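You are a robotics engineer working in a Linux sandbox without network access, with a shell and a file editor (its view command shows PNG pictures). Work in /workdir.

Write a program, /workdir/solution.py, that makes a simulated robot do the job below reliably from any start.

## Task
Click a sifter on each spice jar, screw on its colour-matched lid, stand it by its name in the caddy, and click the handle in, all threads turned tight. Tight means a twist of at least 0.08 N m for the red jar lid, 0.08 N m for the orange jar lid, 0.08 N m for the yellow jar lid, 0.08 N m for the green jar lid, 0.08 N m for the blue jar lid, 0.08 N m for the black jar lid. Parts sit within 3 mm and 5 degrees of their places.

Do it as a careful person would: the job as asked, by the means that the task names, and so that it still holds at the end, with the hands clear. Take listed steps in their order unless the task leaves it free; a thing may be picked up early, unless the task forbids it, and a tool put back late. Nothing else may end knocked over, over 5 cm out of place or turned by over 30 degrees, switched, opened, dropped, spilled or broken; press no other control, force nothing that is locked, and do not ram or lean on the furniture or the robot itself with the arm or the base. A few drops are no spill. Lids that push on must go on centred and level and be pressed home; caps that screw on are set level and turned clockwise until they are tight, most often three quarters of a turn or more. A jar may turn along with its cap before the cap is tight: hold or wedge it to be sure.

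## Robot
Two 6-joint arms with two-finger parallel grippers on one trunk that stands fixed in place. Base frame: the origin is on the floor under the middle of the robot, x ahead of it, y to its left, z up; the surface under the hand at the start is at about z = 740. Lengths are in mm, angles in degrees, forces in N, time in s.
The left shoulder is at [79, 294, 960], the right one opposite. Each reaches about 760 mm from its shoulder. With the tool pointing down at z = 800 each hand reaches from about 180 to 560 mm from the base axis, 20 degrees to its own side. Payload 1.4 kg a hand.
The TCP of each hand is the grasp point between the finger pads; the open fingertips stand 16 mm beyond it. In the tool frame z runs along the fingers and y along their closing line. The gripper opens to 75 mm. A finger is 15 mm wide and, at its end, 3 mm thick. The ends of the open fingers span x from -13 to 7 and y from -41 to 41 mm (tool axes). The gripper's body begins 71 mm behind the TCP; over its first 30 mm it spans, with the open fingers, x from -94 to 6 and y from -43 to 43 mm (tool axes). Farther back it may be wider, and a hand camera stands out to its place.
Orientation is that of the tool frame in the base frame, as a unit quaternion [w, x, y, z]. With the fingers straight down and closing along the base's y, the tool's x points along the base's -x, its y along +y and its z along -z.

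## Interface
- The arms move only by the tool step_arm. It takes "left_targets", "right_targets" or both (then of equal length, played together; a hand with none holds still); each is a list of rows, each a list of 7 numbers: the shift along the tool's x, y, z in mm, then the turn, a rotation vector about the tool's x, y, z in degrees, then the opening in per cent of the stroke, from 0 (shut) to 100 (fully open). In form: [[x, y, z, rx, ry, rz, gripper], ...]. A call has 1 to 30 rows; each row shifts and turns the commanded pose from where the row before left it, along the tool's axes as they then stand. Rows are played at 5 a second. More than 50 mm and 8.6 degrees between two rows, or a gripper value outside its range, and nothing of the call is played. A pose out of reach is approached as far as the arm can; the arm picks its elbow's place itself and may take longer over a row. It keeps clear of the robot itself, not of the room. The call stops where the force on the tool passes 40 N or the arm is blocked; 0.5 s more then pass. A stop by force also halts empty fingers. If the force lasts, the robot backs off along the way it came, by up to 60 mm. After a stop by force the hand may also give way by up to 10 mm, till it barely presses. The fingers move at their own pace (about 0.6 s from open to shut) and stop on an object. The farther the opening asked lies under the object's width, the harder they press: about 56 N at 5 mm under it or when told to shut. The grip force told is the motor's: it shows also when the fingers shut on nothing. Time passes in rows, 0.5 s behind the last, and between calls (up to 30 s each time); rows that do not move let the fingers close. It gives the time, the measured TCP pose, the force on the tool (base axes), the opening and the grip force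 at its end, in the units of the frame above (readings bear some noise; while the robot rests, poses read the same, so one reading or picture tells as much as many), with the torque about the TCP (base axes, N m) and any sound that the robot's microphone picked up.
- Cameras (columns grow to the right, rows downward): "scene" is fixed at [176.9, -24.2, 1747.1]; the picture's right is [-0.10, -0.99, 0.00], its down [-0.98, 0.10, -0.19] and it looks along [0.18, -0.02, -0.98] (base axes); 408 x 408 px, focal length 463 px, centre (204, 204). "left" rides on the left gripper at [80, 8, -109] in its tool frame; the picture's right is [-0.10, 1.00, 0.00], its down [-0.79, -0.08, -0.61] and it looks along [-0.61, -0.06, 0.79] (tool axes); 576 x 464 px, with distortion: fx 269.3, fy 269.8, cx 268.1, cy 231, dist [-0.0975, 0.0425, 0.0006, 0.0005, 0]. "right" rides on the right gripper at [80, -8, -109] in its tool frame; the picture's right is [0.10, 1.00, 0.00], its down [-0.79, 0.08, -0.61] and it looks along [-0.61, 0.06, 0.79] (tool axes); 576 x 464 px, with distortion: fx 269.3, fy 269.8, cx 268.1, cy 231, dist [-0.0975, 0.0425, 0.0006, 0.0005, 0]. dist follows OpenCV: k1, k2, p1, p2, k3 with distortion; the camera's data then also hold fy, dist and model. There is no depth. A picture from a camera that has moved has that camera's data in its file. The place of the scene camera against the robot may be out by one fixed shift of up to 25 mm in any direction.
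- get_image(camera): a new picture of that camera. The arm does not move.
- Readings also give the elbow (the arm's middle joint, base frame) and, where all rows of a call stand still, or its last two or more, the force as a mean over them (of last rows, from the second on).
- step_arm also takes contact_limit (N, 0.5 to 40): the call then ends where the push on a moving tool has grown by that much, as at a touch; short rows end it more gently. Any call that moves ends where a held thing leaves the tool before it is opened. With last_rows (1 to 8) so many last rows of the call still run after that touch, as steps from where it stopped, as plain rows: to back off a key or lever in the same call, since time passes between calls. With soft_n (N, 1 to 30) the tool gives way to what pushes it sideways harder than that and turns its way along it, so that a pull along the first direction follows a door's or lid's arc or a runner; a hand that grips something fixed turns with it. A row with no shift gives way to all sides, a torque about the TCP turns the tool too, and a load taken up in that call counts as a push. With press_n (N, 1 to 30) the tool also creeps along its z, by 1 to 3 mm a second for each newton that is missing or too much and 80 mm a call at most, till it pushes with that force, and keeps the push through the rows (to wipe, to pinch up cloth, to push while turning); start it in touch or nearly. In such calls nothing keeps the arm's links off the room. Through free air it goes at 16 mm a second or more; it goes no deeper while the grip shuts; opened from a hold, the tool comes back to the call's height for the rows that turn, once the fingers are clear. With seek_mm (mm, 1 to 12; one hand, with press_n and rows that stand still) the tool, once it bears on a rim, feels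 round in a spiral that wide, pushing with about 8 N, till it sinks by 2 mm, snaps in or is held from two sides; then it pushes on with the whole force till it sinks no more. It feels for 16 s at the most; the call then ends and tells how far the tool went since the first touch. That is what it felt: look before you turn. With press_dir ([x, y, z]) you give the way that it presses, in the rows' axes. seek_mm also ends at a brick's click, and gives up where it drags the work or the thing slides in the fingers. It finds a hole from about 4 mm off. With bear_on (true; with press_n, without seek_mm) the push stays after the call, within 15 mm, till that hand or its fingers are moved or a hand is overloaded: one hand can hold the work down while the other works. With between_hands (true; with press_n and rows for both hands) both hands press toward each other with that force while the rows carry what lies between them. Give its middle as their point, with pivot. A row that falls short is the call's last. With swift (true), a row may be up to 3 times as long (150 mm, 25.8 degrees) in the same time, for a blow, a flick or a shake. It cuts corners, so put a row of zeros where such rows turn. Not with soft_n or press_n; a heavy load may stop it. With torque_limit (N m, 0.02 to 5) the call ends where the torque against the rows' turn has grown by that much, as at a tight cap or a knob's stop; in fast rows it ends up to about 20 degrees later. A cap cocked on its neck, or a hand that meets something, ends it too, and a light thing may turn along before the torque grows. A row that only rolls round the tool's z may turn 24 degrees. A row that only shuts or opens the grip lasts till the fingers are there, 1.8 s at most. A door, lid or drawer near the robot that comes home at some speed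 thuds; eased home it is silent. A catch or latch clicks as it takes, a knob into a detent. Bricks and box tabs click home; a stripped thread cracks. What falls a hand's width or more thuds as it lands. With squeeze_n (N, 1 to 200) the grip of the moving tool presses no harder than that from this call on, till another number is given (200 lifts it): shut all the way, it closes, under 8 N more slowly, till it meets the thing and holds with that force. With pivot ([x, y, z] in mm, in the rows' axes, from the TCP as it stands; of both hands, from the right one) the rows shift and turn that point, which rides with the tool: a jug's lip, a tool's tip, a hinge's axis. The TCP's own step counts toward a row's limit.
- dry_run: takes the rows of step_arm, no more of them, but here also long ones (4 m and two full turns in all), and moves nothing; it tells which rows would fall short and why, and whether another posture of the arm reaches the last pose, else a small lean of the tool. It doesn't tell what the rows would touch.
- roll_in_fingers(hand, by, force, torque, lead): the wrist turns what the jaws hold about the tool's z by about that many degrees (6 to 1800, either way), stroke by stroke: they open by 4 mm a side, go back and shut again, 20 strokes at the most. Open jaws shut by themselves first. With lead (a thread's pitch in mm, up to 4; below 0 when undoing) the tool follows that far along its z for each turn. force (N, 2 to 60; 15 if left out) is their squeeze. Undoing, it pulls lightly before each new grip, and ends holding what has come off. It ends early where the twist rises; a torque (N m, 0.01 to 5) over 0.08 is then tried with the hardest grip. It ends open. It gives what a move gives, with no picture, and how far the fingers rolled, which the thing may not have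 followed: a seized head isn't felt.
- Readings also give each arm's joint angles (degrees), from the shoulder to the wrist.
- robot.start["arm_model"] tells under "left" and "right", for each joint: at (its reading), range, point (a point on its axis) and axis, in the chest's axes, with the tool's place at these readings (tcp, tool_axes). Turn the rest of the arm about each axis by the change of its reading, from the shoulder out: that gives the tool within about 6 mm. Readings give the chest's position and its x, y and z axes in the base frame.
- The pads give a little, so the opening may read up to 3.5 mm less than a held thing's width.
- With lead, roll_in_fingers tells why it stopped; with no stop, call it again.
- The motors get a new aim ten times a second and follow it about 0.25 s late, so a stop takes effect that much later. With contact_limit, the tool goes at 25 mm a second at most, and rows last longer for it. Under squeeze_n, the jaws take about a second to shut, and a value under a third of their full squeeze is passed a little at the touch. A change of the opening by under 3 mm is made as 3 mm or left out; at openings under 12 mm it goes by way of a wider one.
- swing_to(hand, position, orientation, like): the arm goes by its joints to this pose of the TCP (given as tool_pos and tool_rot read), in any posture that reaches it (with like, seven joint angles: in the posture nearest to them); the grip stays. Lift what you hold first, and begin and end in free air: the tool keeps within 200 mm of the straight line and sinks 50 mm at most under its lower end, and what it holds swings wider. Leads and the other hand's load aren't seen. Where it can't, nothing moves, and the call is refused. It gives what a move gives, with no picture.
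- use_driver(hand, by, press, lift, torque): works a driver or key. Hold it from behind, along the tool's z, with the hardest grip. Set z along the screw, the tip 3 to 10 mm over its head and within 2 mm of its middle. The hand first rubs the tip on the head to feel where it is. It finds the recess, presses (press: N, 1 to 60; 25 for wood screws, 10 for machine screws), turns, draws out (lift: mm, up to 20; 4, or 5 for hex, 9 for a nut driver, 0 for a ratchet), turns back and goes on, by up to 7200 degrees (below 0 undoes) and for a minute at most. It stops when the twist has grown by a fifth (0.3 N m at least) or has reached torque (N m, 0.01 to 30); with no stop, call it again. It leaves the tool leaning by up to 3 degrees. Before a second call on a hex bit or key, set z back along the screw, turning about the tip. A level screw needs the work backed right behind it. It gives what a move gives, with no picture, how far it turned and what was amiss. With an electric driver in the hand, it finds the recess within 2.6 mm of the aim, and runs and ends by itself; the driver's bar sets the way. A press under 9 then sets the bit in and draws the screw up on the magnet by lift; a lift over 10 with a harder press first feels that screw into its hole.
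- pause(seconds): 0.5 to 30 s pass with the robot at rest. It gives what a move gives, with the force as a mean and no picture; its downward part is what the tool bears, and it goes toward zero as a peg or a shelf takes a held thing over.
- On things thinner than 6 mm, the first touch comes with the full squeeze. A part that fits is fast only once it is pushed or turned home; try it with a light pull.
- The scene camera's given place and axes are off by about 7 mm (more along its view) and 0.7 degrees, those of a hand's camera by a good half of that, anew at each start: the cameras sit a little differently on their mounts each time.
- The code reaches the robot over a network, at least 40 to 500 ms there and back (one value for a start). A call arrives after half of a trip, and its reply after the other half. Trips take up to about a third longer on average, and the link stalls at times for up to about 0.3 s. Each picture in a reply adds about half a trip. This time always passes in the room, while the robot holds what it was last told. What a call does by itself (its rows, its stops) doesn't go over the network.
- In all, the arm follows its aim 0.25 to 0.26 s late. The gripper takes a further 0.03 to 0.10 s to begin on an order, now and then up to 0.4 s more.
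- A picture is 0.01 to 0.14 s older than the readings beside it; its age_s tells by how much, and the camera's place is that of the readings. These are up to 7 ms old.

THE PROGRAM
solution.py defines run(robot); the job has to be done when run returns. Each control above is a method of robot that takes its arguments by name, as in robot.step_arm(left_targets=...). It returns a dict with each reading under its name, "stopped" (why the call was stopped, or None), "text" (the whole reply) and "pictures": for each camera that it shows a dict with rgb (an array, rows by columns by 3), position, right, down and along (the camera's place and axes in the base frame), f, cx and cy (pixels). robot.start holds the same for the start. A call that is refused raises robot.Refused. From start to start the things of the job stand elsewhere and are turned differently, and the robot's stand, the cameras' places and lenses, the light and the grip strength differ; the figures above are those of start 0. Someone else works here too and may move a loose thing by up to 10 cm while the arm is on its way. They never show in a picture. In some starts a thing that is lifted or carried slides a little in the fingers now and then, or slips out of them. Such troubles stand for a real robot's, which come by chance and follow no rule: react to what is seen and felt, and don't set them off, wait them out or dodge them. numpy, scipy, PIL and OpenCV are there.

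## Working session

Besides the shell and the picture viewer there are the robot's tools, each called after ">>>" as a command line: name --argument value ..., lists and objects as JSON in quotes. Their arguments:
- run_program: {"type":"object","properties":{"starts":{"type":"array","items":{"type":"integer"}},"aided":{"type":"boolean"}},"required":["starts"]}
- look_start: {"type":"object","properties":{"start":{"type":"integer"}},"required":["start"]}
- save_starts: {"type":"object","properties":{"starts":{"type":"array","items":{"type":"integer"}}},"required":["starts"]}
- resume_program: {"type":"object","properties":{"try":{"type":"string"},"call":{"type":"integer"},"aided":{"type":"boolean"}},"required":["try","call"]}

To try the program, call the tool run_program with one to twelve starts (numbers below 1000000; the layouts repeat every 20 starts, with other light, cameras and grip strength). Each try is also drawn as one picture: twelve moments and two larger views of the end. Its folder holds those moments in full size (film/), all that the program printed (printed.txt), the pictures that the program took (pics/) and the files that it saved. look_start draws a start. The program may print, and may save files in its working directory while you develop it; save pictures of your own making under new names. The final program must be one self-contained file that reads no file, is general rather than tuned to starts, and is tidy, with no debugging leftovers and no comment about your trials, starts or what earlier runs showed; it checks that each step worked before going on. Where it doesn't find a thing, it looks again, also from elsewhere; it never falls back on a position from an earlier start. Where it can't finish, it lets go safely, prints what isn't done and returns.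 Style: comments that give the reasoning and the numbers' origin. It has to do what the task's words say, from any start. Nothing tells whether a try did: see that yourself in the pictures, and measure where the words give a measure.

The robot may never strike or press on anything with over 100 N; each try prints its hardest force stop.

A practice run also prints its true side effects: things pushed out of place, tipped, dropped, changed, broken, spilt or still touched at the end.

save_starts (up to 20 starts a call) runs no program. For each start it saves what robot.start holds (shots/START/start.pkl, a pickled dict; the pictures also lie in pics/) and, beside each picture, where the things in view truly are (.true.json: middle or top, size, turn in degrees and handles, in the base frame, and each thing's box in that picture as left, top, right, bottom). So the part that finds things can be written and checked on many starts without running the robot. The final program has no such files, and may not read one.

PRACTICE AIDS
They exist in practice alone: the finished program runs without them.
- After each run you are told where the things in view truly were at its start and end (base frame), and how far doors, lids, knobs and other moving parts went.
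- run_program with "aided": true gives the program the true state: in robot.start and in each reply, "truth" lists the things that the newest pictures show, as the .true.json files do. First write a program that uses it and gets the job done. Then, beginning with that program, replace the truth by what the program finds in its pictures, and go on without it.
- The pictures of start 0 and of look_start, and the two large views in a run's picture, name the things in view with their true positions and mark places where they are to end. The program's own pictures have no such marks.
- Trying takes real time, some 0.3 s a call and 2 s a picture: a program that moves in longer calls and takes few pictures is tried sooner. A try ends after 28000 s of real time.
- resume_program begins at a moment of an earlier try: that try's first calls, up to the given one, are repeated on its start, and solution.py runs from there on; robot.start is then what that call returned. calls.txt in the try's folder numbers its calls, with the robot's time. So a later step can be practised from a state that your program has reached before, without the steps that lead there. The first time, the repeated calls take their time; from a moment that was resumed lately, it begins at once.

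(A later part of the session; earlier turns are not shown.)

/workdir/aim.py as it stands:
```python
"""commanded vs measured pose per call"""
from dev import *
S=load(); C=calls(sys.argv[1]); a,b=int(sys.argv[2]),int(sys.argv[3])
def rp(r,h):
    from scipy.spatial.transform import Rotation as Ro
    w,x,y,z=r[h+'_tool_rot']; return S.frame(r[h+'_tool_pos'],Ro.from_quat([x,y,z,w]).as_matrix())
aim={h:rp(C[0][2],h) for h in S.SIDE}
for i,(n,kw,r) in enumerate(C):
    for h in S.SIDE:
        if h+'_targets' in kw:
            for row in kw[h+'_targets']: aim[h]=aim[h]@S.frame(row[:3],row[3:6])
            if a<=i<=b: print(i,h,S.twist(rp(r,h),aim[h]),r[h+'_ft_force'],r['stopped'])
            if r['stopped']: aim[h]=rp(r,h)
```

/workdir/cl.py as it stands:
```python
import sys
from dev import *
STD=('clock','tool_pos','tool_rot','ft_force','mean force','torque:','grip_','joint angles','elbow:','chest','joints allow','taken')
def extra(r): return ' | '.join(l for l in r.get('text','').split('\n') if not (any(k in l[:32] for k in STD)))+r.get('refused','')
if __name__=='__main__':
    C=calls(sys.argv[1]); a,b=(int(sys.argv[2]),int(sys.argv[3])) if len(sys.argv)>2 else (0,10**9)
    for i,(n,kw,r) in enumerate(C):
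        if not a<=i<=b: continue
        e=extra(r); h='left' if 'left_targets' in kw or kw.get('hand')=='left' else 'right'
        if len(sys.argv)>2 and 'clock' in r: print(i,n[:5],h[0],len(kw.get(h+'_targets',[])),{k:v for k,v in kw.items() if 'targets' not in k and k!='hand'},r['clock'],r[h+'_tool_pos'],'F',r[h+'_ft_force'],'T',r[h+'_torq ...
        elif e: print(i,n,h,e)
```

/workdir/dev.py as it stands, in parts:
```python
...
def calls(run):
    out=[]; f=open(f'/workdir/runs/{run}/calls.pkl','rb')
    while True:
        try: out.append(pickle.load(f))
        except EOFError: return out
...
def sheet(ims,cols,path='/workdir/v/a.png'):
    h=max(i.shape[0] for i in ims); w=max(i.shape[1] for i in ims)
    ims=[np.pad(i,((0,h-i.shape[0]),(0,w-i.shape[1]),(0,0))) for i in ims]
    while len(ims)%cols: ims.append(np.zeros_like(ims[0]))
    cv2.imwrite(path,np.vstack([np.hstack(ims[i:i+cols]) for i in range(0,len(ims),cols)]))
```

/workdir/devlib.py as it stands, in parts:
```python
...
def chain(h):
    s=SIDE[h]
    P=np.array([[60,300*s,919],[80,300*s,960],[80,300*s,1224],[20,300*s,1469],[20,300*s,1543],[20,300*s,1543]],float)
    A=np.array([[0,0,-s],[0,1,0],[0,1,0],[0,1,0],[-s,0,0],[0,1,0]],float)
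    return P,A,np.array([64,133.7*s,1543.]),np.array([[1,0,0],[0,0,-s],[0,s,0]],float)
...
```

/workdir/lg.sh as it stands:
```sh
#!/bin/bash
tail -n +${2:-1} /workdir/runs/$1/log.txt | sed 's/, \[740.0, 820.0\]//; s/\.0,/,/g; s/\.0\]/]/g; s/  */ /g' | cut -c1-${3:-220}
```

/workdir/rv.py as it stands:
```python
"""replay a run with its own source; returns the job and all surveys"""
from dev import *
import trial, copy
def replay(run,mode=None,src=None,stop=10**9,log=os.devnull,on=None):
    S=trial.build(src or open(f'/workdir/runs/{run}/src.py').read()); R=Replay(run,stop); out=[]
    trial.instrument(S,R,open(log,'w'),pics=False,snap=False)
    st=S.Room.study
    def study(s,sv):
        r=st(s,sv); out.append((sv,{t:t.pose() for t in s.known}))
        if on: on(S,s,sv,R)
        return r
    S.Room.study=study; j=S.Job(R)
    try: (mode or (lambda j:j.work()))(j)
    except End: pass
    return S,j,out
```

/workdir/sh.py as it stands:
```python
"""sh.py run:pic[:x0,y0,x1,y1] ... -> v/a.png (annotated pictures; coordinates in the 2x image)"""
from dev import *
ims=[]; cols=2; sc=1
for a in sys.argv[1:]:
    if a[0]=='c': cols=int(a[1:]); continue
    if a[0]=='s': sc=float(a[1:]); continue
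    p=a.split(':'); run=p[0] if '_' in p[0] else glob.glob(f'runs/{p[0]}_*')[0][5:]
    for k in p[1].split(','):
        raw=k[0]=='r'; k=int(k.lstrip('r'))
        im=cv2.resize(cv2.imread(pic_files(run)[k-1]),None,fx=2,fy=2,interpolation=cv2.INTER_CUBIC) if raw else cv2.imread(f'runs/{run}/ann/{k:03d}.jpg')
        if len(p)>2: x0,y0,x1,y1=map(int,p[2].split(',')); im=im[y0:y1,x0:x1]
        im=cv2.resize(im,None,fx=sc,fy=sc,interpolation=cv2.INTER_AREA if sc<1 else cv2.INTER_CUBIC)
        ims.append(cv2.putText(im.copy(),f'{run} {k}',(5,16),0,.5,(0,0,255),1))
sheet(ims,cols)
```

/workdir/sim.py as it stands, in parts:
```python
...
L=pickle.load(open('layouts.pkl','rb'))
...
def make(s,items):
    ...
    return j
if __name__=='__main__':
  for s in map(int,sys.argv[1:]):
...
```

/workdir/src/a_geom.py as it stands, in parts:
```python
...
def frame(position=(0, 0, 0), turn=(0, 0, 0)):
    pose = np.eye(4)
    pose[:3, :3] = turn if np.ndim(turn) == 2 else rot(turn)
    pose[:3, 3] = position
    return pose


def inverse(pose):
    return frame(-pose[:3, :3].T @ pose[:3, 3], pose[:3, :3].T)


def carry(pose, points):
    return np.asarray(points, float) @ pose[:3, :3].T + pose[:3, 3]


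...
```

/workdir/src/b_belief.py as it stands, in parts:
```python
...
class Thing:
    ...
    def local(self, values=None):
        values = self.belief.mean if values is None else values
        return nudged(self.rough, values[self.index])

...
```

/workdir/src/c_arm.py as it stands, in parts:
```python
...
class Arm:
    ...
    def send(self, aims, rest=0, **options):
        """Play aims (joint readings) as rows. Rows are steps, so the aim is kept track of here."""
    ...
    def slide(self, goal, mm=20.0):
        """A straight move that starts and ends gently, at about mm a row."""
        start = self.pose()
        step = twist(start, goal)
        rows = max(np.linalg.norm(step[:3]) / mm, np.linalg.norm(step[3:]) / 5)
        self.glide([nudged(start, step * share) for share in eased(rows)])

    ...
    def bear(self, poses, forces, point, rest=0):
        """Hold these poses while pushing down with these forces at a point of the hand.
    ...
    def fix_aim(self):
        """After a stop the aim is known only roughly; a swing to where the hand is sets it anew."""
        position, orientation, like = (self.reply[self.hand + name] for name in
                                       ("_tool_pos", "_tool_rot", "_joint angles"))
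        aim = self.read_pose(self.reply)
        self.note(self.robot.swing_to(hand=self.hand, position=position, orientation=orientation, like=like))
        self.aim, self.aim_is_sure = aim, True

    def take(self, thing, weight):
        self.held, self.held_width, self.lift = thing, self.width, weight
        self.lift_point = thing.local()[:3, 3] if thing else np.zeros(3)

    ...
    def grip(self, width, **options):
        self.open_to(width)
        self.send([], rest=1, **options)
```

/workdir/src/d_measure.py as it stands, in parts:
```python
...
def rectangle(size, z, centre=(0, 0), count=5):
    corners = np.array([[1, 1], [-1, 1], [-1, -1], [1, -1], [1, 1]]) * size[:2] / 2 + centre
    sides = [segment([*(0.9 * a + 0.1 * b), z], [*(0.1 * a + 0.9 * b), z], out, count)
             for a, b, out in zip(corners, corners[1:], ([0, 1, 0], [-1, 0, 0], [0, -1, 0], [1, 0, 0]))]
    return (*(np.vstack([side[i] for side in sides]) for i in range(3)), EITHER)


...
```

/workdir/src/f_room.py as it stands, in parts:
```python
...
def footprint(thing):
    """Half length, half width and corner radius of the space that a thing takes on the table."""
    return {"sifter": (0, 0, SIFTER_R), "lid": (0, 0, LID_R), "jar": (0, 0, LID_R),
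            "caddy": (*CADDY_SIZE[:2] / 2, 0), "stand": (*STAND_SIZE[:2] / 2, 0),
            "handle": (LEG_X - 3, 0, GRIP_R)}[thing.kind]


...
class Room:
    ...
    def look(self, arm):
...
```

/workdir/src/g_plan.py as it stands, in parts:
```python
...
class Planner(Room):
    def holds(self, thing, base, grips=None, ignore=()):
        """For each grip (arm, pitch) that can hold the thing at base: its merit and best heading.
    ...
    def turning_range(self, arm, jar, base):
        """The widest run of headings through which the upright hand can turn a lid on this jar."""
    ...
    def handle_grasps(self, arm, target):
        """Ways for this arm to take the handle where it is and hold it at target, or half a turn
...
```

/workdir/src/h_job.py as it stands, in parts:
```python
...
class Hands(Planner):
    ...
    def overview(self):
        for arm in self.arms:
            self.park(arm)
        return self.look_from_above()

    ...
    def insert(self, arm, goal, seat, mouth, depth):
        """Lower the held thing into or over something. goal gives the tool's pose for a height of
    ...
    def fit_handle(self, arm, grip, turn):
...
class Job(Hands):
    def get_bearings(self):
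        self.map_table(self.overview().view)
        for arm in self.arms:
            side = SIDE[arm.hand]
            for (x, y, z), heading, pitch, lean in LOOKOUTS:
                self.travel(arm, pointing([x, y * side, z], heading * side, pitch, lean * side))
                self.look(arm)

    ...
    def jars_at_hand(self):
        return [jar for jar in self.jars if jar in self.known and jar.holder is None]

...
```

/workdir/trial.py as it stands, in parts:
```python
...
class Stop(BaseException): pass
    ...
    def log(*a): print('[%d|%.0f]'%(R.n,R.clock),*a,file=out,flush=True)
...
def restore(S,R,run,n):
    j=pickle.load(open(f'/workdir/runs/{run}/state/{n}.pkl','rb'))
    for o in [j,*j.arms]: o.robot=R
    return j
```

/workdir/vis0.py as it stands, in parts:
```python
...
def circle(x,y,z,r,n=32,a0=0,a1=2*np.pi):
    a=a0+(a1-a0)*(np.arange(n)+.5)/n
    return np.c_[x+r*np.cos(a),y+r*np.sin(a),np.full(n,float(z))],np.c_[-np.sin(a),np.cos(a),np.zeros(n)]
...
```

```bash
cd /workdir
sed -i "s/print(i,h,S.twist(rp(r,h),aim\[h\]),/print(i,h,S.twist(rp(r,h),aim[h]),'dq',S.Chain(h).solve(aim[h])-S.Chain(h).solve(rp(r,h)),/" aim.py
python3 aim.py 015_start6 46 48; python3 aim.py 016_start13 45 47; python3 aim.py 016_start6 43 44; python3 aim.py 016_start8 219 221; grep -c . runs/016_start8/log.txt; python3 cl.py 016_start8 | cut -c1-200 | tail -12;  ./lg.sh 016_start8 | grep -n 'PRINT\|MISSED\|MOVED' | tail -12
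```

```text
46 left [-24.43  25.91 -59.64   8.78   8.02  -0.3 ] dq [ 0.05  5.29  3.02  3.33  2.45 -0.81] [1.5, -1.1, 16.6] None
47 left [-38.3   41.23 -84.95  13.35  11.75  -0.62] dq [ 0.08  8.03  4.33  4.97  4.02 -1.17] [-0.4, 0.2, 22.1] None
48 left [ -57.63   62.08 -123.82   19.62   17.25   -1.19] dq [ 0.08 12.53  5.9   7.03  5.92 -1.76] [-1.1, 0.6, 2.7] stopped in row 5 (left hand): the arm was blocked; the commanded pose is now the measured one
45 left [-28.53  13.95 -56.2    4.     9.63  -0.8 ] dq [ 0.02  2.83  2.92  4.56 -3.36  1.12] [1.7, -1.6, 8.6] None
46 left [-43.64  21.12 -80.7    5.65  14.68  -0.98] dq [-0.03  4.75  3.1   7.57 -5.41  1.74] [2.1, -2.0, 11.6] None
47 left [ -65.09   29.4  -112.33    7.4    21.18   -1.41] dq [ 0.03  6.68  4.47 10.58 -8.32  2.52] [-0.1, 0.4, 0.1] stopped in row 5 (left hand): the arm was blocked; the commanded pose is now the measured one
43 left [-25.28  28.19 -48.37   8.06   7.54   0.18] dq [-0.25  3.91  2.83  4.09  2.34 -0.71] [1.3, -1.0, 12.8] None
44 left [-34.79  37.79 -61.58  10.93   9.87   0.06] dq [-0.19  5.24  3.52  5.62  3.4  -0.93] [0.8, -3.0, 16.0] None
219 right [-12.81 -11.96 -73.32  -3.27   3.24  -1.18] dq [-0.46  7.76  4.42 -8.84  3.15  0.94] [-0.6, 0.2, 30.5] None
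220 right [-30.5  -19.65 -66.75  -5.62   7.41  -0.67] dq [-0.54  7.64  4.   -4.3   5.72  0.77] [-0.2, -0.6, 28.8] None
221 right [-41.93 -19.71 -63.9   -5.81   9.8   -0.32] dq [-0.46  7.54  4.08 -1.89  6.    0.71] [0.4, -0.3, 28.9] None
374
67 step_arm right heard: snap
89 step_arm right heard: snap
118 step_arm right heard: snap
140 step_arm right heard: snap
163 step_arm right heard: snap
186 step_arm right heard: snap
269:[403|835] pic 66 scene n=12 sup=0.90 MISSED orange lid cpu 0.3
347:[515|1083] pic 75 right n=1 sup=0.00 dhand [-0.1 0. -0.1] MISSED orange lid cpu 0.1
348:[515|1083] PRINT the orange lid isn't to be seen in its place
351:[517|1088] pic 76 scene n=10 sup=0.87 MISSED orange lid cpu 0.2
355:[519|1094] pic 77 right n=1 sup=0.00 dhand [ 0.2 -0.4 -0. ] MISSED orange lid cpu 0.1
356:[519|1094] PRINT the orange lid isn't to be seen in its place
359:[521|1100] pic 78 scene n=10 sup=0.87 MISSED orange lid cpu 0.2
363:[523|1106] pic 79 right n=1 sup=0.00 dhand [-0. -0.1 -0. ] MISSED orange lid cpu 0.1
364:[523|1106] PRINT the orange lid isn't to be seen in its place
367:[525|1112] pic 80 scene n=10 sup=0.87 MISSED orange lid cpu 0.2
371:[527|1118] pic 81 right n=1 sup=0.00 dhand [-0. -0.2 -0.1] MISSED orange lid cpu 0.1
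372:[527|1118] PRINT the orange lid isn't to be seen in its place
```

```bash
cd /workdir && ./lg.sh 016_start8 250 170 | head -21; python3 sh.py c3 s0.6 016_start8:63,64,65,66,74,75
```

```text
[379|781] set_down L [276. 84. 740.] -45.0
[381|784] pic 60 left n=1 sup=0.97 dhand [-0.8 0.4 -0. ] held 0.97 d[-1.4 0.1 -0.4 -0. -0.5 0. ] cpu 0.1
[385|790] pic 61 left n=2 sup=0.97 dhand [ 0.1 0.3 -0.2] cpu 0.1
[385|790] --- next (plan 0.4s)
[385|790] shift orange lid [276. -84. 740.] 
[385|790] pick L orange lid 0 -91.3
[387|796] pic 62 left n=2 sup=0.75 dhand [ 0.5 2.2 -0.9] cpu 0.1
[390|802] settled [-1.4 2.1 -1.3] rot [0.1 0.4 0. ]
[392|805] clasped w=45.0 local [-2.7 0. 19.6]
[392|805] set_down L [276. -84. 740.] -60.6
[394|811] pic 63 left n=2 sup=0.98 dhand [ 0.3 -0.1 0.1] held 1.00 d[1.5 0.1 0.8 0. 0.1 0. ] cpu 0.1
[398|818] pic 64 left n=2 sup=0.98 dhand [ 0.3 -0.4 -0.6] cpu 0.1
[398|818] --- next (plan 0.2s)
[398|818] put_lid_on orange lid orange jar R 45.4 (-111.9,88.1)
[398|818] pick R orange lid 0 45.4
[401|830] pic 65 right n=2 sup=0.50 dhand [ 0.3 -0.3 0. ] MISSED orange lid cpu 0.2
[401|830] PRINT the orange lid isn't to be seen in its place
[401|830] recover
[401|830] overview
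[403|835] pic 66 scene n=12 sup=0.90 MISSED orange lid cpu 0.3
[403|835] --- next (plan 0.2s)
```

View /workdir/v/a.png

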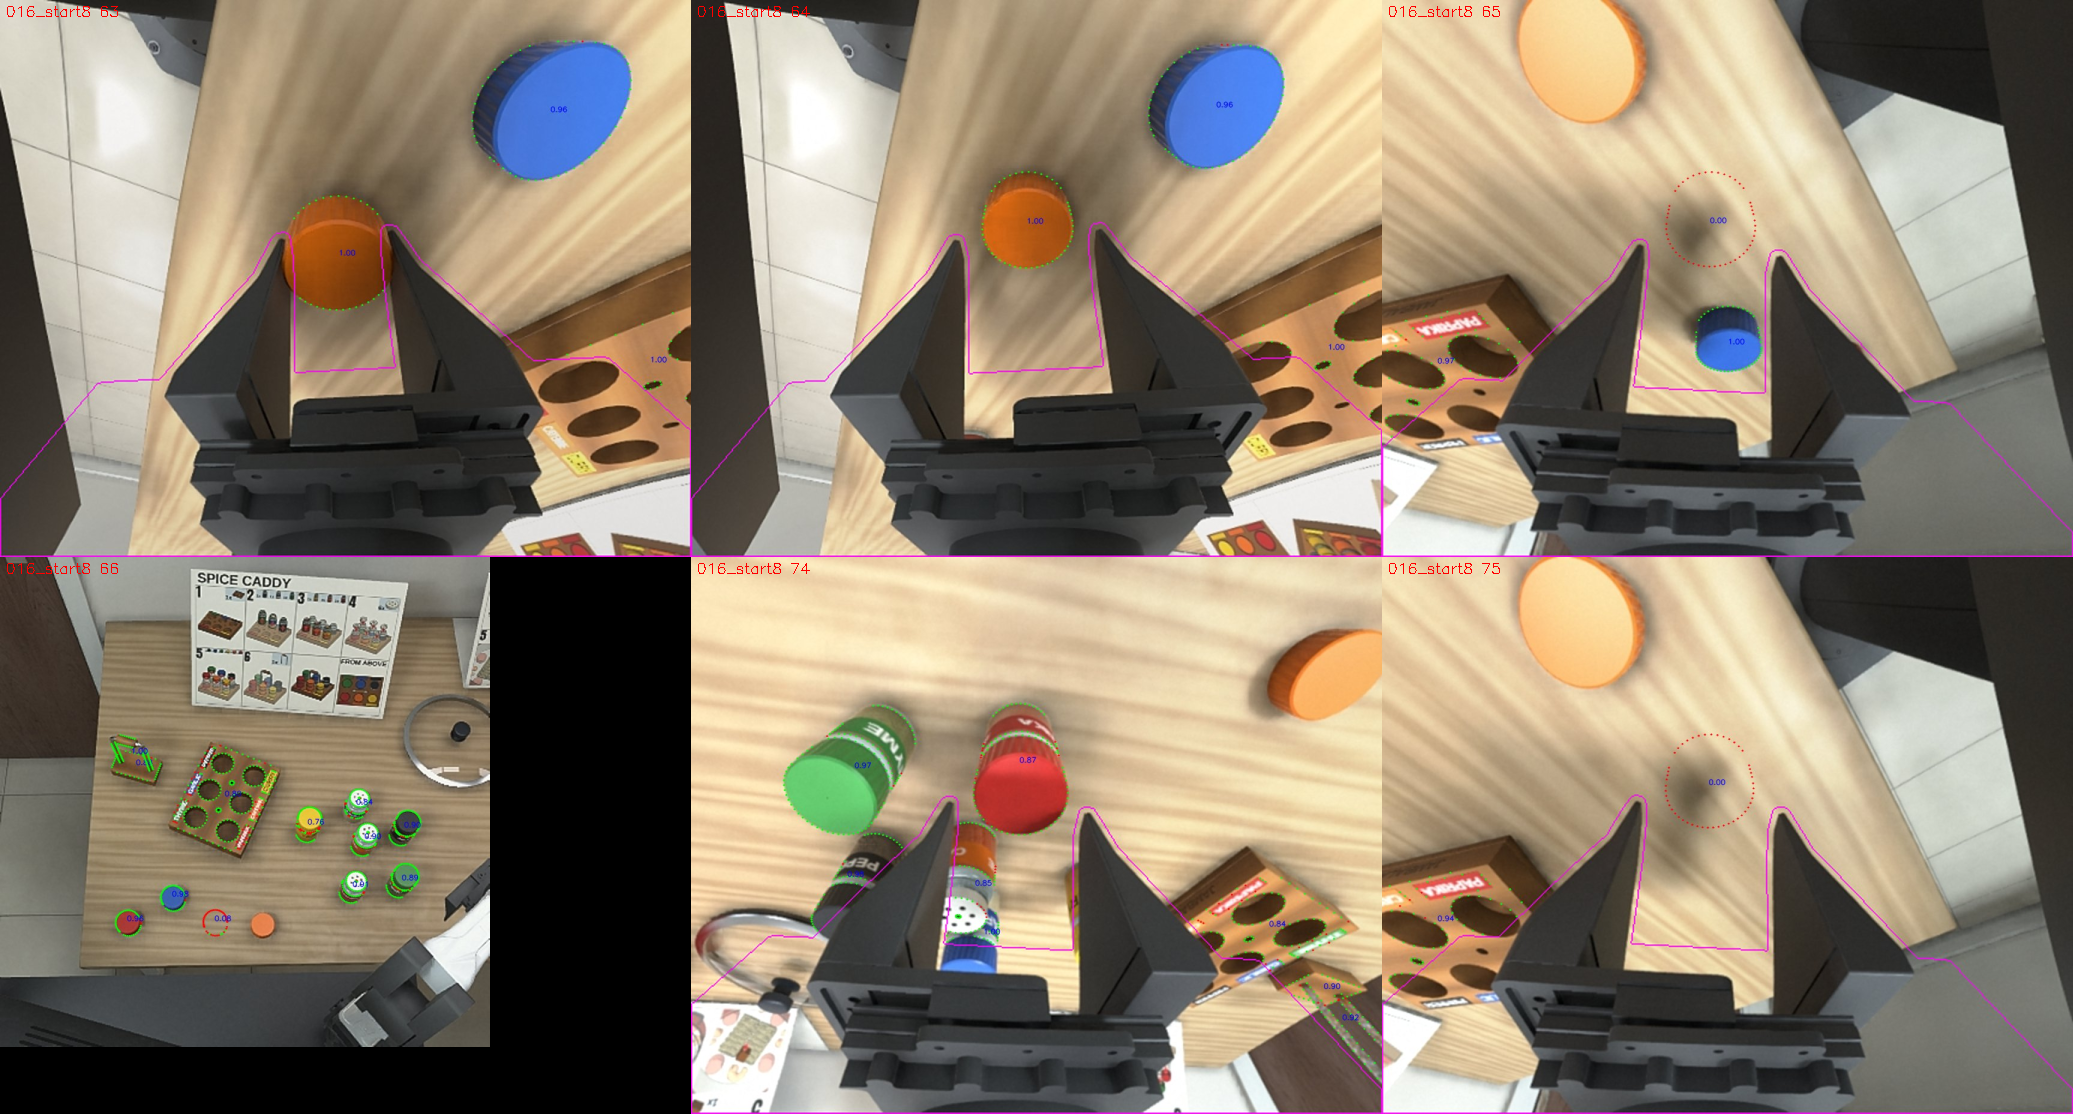

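```bash
cd /workdir && cat >> rv.py <<'EOF'
def handle_mode(j):
    S=sys.modules['sol']; j.get_bearings(); t=j.caddy.pose()@S.frame(S.UP*S.HANDLE_FLOOR)
    o=[(mm,a,g,tt) for a in j.arms for mm,g,tt in j.handle_grasps(a,t)]
    try: j.fit_handle(*max(o,key=lambda o:o[0])[1:])
    except Exception: pass
def state_at(run,n,mode=None):
    S,j,out=replay(run,mode,stop=n+1)
    for o in [j,*j.arms]: o.robot=None
    os.makedirs(f'/workdir/runs/{run}/state',exist_ok=True); pickle.dump(j,open(f'/workdir/runs/{run}/state/{n}.pkl','wb'))
EOF
python3 -c "
from rv import *
state_at('016_start13',44,handle_mode)"
cat > solution.py <<'EOF'
import sys; sys.path.insert(0,'/workdir')
import trial, numpy as np
def mode(S,R,start):
    j=trial.restore(S,R,'016_start13',44); a=j.arms[0]; a.lift=-4; h=j.handle
    pose=j.caddy.pose()@S.frame(S.UP*8.5,[0,0,180])@S.inverse(h.local()); pt=h.local()[:3,3]
    def go(fs,rest=0):
        try: a.bear([pose]*len(fs),fs,pt,rest=rest)
        except S.Setback as e: S.log(fs,e,a.reply['text'][-200:].replace('\n','|')); a.lift=0; a.aim_is_sure=True
        S.log('heard',a.heard); a.heard=''
    go([6,8,10,12,13],3); go([14],3); go([15],3)
    go([5,10,14,18,14,10,5,0])
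    go([5,10,14,18,22,18,14,10,5,0])
    go([5,10,14,18,22,26,22,18,14,10,5,0])
    j.look(a)
    a.take(None,0); a.grip(45); a.slide(a.pose()@S.frame(S.UP*-45)); j.look(a)
    a.send([],rest=1); S.log(a.reply['left_tool_pos']); a.fix_aim(); S.log(a.reply['left_tool_pos'],a.reply['text'][-300:]); a.send([],rest=1); S.log(a.reply['left_tool_pos'])
    j.overview()
def run(robot): trial.run(robot,mode)
EOF
```

```text
(no output)
```

>>> resume_program --try "016_start13" --call 44 --aided true

```text
start 13: the program ran to its end; ended at 122 s after 15 calls; force stops 0; side effects: none; picture: runs/017_start13/film.png
truly, at the start (base frame, mm): spice caddy middle [570.0, 3.0, 755.0], turned -97.0 degrees; paprika jar middle [675.0, -233.0, 780.0], turned -104.0 degrees; cayenne jar middle [410.0, -289.0, 780.0], turned 143.0 degrees; curry jar middle [492.0, -160.0, 780.0], turned -26.0 degrees; thyme jar middle [681.0, -157.0, 780.0], turned 128.0 degrees; garlic jar middle [507.0, -285.0, 780.0], turned -118.0 degrees; pepper jar middle [579.0, -270.0, 780.0], turned 82.0 degrees; sifter middle [320.0, -104.0, 745.0], turned -101.0 degrees; red jar lid middle [444.0, 245.0, 751.0], turned -51.0 degrees; sifter middle [325.0, -37.0, 745.0], turned -105.0 degrees; orange jar lid middle [545.0, 220.0, 751.0], turned -88.0 degrees; sifter middle [324.0, 39.0, 745.0], turned -66.0 degrees; yellow jar lid middle [348.0, 138.0, 751.0], turned -139.0 degrees; sifter middle [395.0, -107.0, 745.0], turned 20.0 degrees; green jar lid middle [462.0, 165.0, 751.0], turned -101.0 degrees; sifter middle [416.0, -20.0, 745.0], turned -66.0 degrees
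truly, at the end (base frame, mm): spice caddy middle [570.0, 3.0, 755.0], turned -97.0 degrees; paprika jar middle [675.0, -233.0, 780.0], turned -104.0 degrees; cayenne jar middle [410.0, -289.0, 780.0], turned 143.0 degrees; curry jar middle [492.0, -160.0, 780.0], turned -26.0 degrees; thyme jar middle [681.0, -157.0, 780.0], turned 128.0 degrees; garlic jar middle [507.0, -285.0, 780.0], turned -118.0 degrees; pepper jar middle [579.0, -270.0, 780.0], turned 82.0 degrees; sifter middle [320.0, -104.0, 745.0], turned -101.0 degrees; red jar lid middle [444.0, 245.0, 751.0], turned -51.0 degrees; sifter middle [325.0, -37.0, 745.0], turned -105.0 degrees; orange jar lid middle [545.0, 220.0, 751.0], turned -88.0 degrees; sifter middle [324.0, 39.0, 745.0], turned -66.0 degrees; yellow jar lid middle [348.0, 138.0, 751.0], turned -139.0 degrees; sifter middle [395.0, -107.0, 745.0], turned 20.0 degrees; green jar lid middle [462.0, 165.0, 751.0], turned -101.0 degrees; sifter middle [416.0, -20.0, 745.0], turned -66.0 degrees
```

```bash
cd /workdir; ./lg.sh 017_start13 1 330; python3 aim.py 017_start13 1 3
```

```text
[1|98] bear F=13 miss [-0.6 -3.3 -0.6] z=7.9 hd=-93 ft [ 1. -0.7 13.1] tq=0.040 w=16.9 
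[1|98] heard 
[2|99] bear F=14 miss [-0.3 -2.4 -0.7] z=7.8 hd=-93 ft [ 1.2 -0.9 14. ] tq=-0.030 w=16.9 
[2|99] heard 
[3|101] [15] the left arm stopped short: stopped in row 4 (left hand): the arm was blocked; the commanded pose is now the measured one sition: [-0, 0, 960]|chest axes: [[1, 0, 0], [0, 1, 0], [0, 0, 1]]|stops so far: 1|stopped in row 4 (left hand): the arm was blocked; the commanded pose is now the measured one
[3|101] heard 
[4|104] bear F=0 miss [ 1.4 0.3 -0.1] z=8.4 hd=-93 ft [-0.8 0.4 0.8] tq=-0.010 w=16.9 
[4|104] heard 
[5|106] bear F=0 miss [1.6 1.5 0.1] z=8.6 hd=-93 ft [-0.7 0.9 1.7] tq=-0.030 w=16.9 
[5|106] heard 
[6|109] bear F=0 miss [ 1.3 -0.5 -1.2] z=7.3 hd=-93 ft [-2.2 2.9 -0.4] tq=-0.070 w=16.9 snap
[6|109] heard snap
[7|109] pic 1 left n=2 sup=0.79 dhand [-0.4 -0.8 -0.1] held 0.72 d[ 0.2 -0.1 -0.4 0.1 0. 0. ] cpu 0.2
[10|112] pic 2 left n=3 sup=0.85 dhand [ 0.2 -0.2 -0.6] cpu 0.2
[11|113] [529.5, -5, 914.4]
[12|114] [530.1, -4.7, 913.7] -0.4]
right_torque: [-0.06, -0.05, -0.03]
right_grip_width: 74.9
right_grip_force: 0.1
right_joint angles: [-50.2, 2.7, 0, 97.5, 83.1, 86.3, -1.6]
right_elbow: [81.1, -324.9, 1224]
chest position: [-0, 0, 960]
chest axes: [[1, 0, 0], [0, 1, 0], [0, 0, 1]]
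stops so far: 1
[13|115] [529.9, -4.9, 913.9]
[13|115] overview
[15|121] pic 3 scene n=21 sup=0.93 cpu 0.4
[15|121] END
1 left [-29.44  13.97 -63.78   4.01  10.8   -0.95] dq [-0.13  3.99  2.03  5.19 -4.17  1.15] [1.5, -0.4, 13.3] None
2 left [-31.52  15.9  -67.14   4.4   11.76  -0.78] dq [-0.21  4.44  1.55  6.29 -4.44  1.41] [-1.2, 0.7, 12.8] None
3 left [-39.88  18.56 -84.61   5.23  15.01  -0.93] dq [-0.22  5.84  1.41  8.26 -5.86  2.01] [0.9, 1.2, -0.2] stopped in row 4 (left hand): the arm was blocked; the commanded pose is now the measured one
```

```bash
cd /workdir
cat > stuck.py <<'EOF'
from sim import *
CO={'red':(0,0,220),'orange':(0,140,255),'yellow':(0,220,230),'green':(0,160,0),'blue':(220,80,0),'black':(40,40,40),None:(255,255,255)}
def plot(j,title):
    k=.62; im=np.full((400,620,3),150,np.uint8); P=lambda p:(int((420-p[1])*k),int((790-p[0])*k))
    for p in GRID[::2,::2][j.bare[::2,::2]]: cv2.circle(im,P(p),1,(170,190,200),-1)
    cv2.rectangle(im,P((164,434)),P((0,-434)),(90,90,90),-1)
    for a in j.arms: cv2.circle(im,P(a.chain.foot),int(440*k),(120,120,120),1)
    for t in j.known:
        if t.kind in('caddy','stand'): l,w,_=footprint(t); cv2.polylines(im,[np.array([P(carry(t.pose(),[a*l,b*w,0])) for a,b in((1,1),(1,-1),(-1,-1),(-1,1))])],True,(0,60,120),2)
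        elif t.kind!='handle':
            cv2.circle(im,P(t.at),int(footprint(t)[2]*k),CO[t.colour],-1 if t.kind!='jar' else 3)
            if t.top: cv2.circle(im,P(t.at),7,CO[t.colour if t.top=='lid' else None],-1)
    return cv2.putText(im,title,(5,15),0,.45,(0,0,0),1)
if __name__=='__main__':
  ims=[]
  for s in map(int,sys.argv[1:]):
    j=make(s,L[s]); j.get_bearings()
    for name,todo in (('bench',lambda:[x for x in j.jars if not any(j.turning_range(a,x,x.at) for a in j.arms)]),('sifter',lambda:j.sifters),('lid',lambda:j.lids),('well',lambda:j.jars_at_hand())):
        while (st:=next(getattr(j,name+'_steps')(),None)): st()
        if todo():
            ims.append(plot(j,f'{s} {name} '+','.join(map(str,todo())))); print(s,name,[(str(t),t.at[:2].round(),[(a.hand[0],p) for a,p in j.holds(t,t.at)]) for t in todo()]); break
  sheet(ims,3)
EOF
OMP_NUM_THREADS=1 python3 stuck.py 2 3 4 5 7 11 16
```

```text
2 sifter [('sifter', array([232., -14.]), [])]
3 sifter [('sifter', array([192.,  29.]), [])]
4 lid [('blue lid', array([600., -18.]), [])]
5 lid [('green lid', array([551.,  75.]), []), ('blue lid', array([646., -22.]), []), ('red lid', array([645., 106.]), []), ('orange lid', array([691.,  41.]), [])]
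7 sifter [('sifter', array([195.,   6.]), [])]
11 sifter [('sifter', array([198.,  61.]), [])]
16 lid [('black lid', array([233., 325.]), [])]
```

View /workdir/v/a.png

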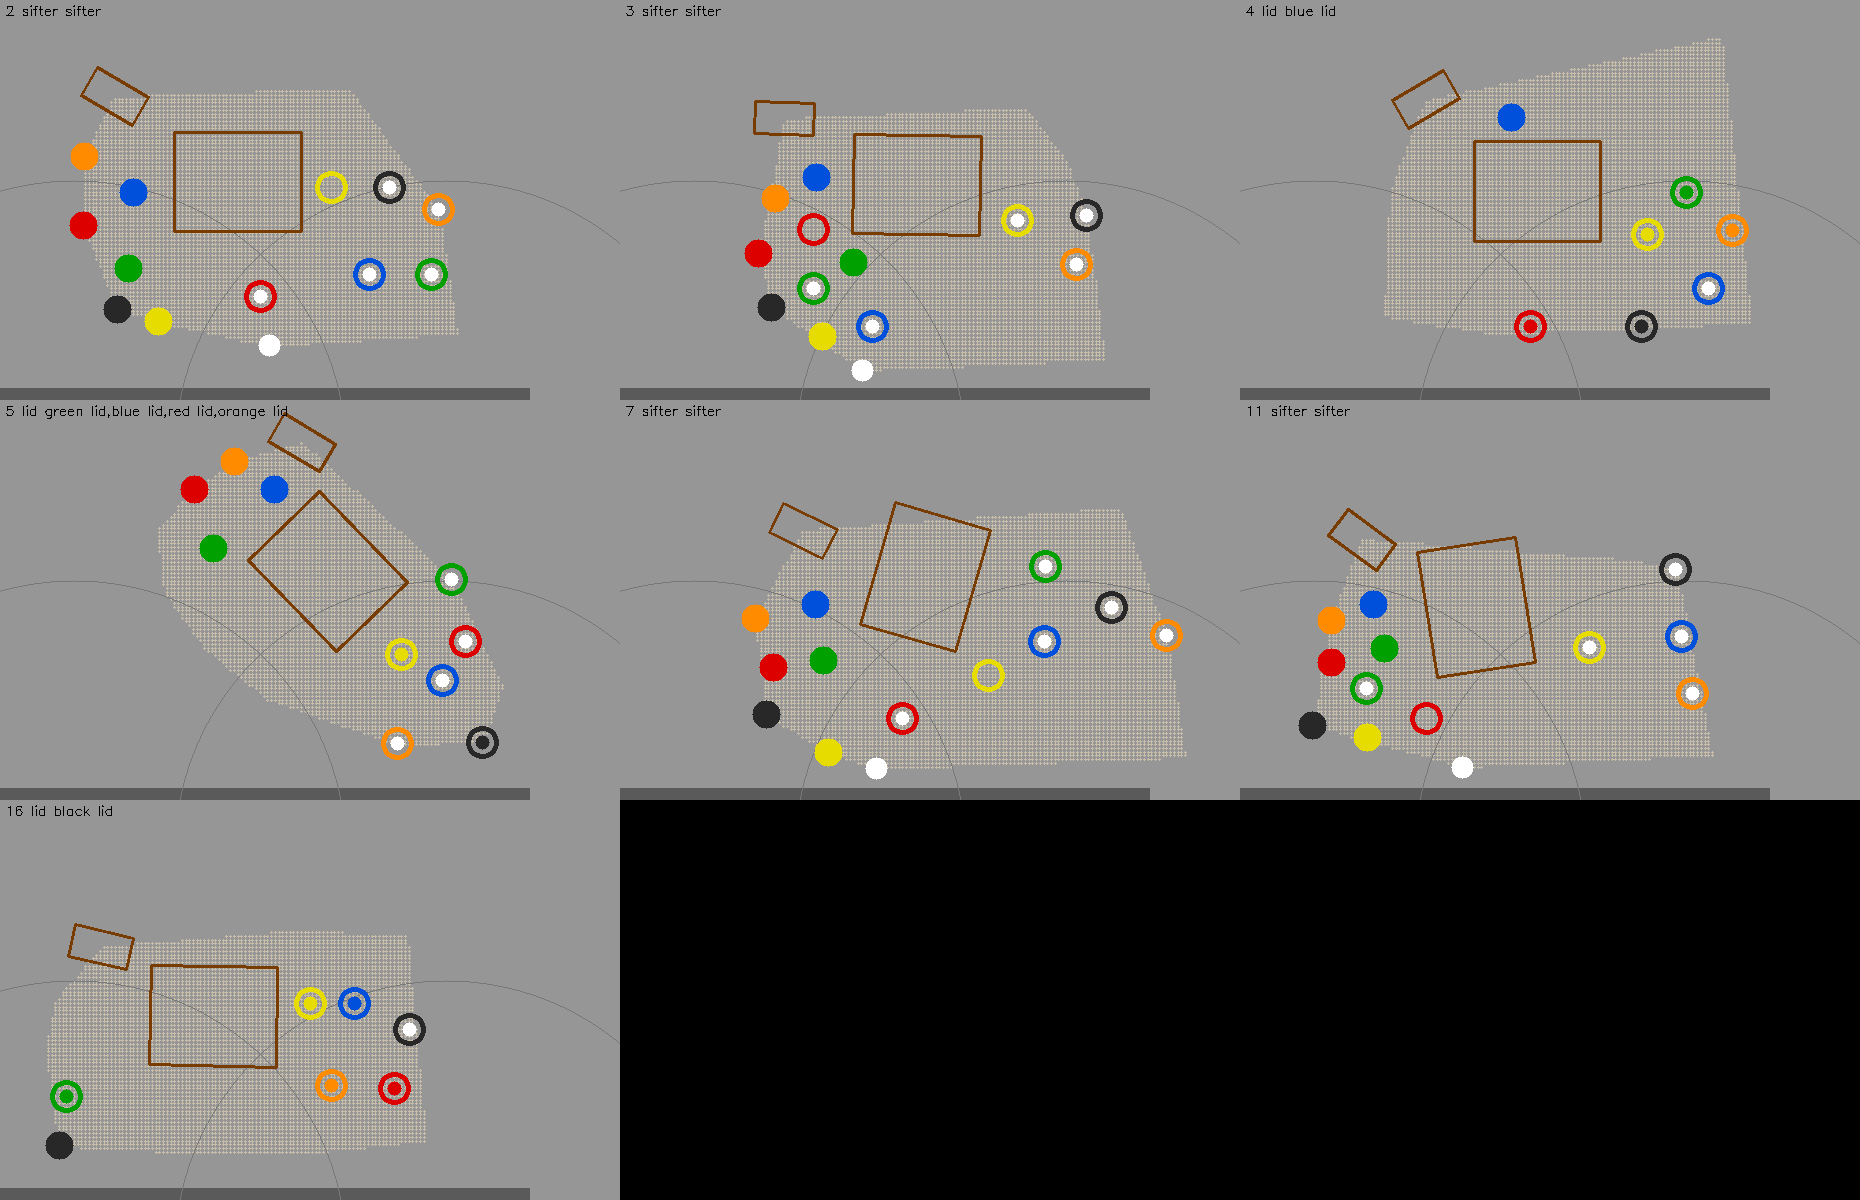

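```bash
cd /workdir && python3 - <<'EOF'
from dev import *
C=calls('016_start8')
for rng,jar,lid in (((207,252),'curry jar','yellow jar lid'),((290,306),'pepper jar','black jar lid')):
  for i in range(*rng):
    n,kw,r=C[i]; T={t['name']:t for t in r.get('truth',[])}
    if i==207: print(T.get(jar))
    if 'right_torque' in r and len(kw.get('right_targets',[]))>4 and r['right_grip_width']<47:
        f=lambda k:[v for kk,v in T.get(k,{}).items() if kk in('middle','centre') or 'turn' in kk or kk=='yaw']
        print(i,f(jar),f(lid),r['right_torque'][2],round(r['right_ft_force'][2]))
EOF
./lg.sh 016_start8 | grep -B4 'F=0 ' | grep -A0 'tq=0.[123]' | sed 's/.*hd=/hd=/' 
```

```text
{'name': 'curry jar', 'centre': [462.0, -270.0, 780.0], 'size': [45.0, 45.0, 80.0], 'yaw': -36.0, 'tilt': 0, 'foot_top_z': [740.0, 820.0]}
215 [[462.0, -270.0, 780.0], -36.0] [[462.0, -270.0, 818.0], -38.0] 0.0 3
217 [[462.0, -270.0, 780.0], -37.0] [[462.0, -270.0, 818.0], -82.0] 0.01 8
218 [[461.0, -270.0, 780.0], -37.0] [[461.0, -269.0, 817.0], -127.0] 0.0 9
219 [[462.0, -270.0, 780.0], -37.0] [[462.0, -270.0, 817.0], -172.0] 0.05 30
220 [[462.0, -270.0, 780.0], -37.0] [[462.0, -270.0, 816.0], 143.0] 0.06 29
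221 [[462.0, -270.0, 780.0], -37.0] [[462.0, -270.0, 816.0], 123.0] 0.01 29
230 [[462.0, -270.0, 780.0], -38.0] [[462.0, -269.0, 815.0], 75.0] 0.06 29
231 [[461.0, -270.0, 780.0], -38.0] [[461.0, -269.0, 815.0], 30.0] 0.06 31
232 [[462.0, -270.0, 780.0], -38.0] [[462.0, -269.0, 815.0], 5.0] 0.03 32
233 [[462.0, -270.0, 780.0], -38.0] [[461.0, -270.0, 814.0], -20.0] 0.0 31
234 [[462.0, -269.0, 780.0], -38.0] [[462.0, -269.0, 814.0], -45.0] 0.02 30
235 [[462.0, -269.0, 780.0], -38.0] [[461.0, -269.0, 814.0], -70.0] 0.01 28
236 [[462.0, -270.0, 780.0], -39.0] [[462.0, -269.0, 814.0], -80.0] -0.01 30
245 [[462.0, -269.0, 780.0], -39.0] [[462.0, -269.0, 813.0], -106.0] 0.04 32
246 [[462.0, -269.0, 780.0], -39.0] [[462.0, -269.0, 813.0], -129.0] 0.11 32
247 [[461.0, -270.0, 780.0], -51.0] [[461.0, -269.0, 813.0], -143.0] 0.28 30
298 [[452.0, -461.0, 780.0], -43.0] [] 0.08 31
299 [[452.0, -461.0, 780.0], -43.0] [] 0.08 31
300 [[452.0, -461.0, 780.0], -44.0] [] 0.12 32
301 [[451.0, -460.0, 780.0], -56.0] [] 0.2 31
hd=56 ft [-2.3 -0.3 31.6] tq=0.110 w=44.9 
hd=42 ft [-1.5 -0.8 31.1] tq=0.280 w=44.9 
--
hd=25 ft [-1.6 -0.8 32.2] tq=0.120 w=44.6 
hd=11 ft [-2.6 -0.1 31.4] tq=0.200 w=44.6 
--
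hd=11 ft [-2.3 0.7 31.6] tq=0.220 w=44.9 
--
hd=43 ft [-2.9 0.1 30.1] tq=0.110 w=45.0 
hd=29 ft [-1.8 -0.6 29.2] tq=0.150 w=44.7 
hd=14 ft [-1. -0.7 30.1] tq=0.190 w=44.7 
--
hd=42 ft [-1.8 0.2 31.3] tq=0.130 w=45.0 
--
hd=3 ft [-2.2 -0.8 28.7] tq=0.180 w=43.9 
```

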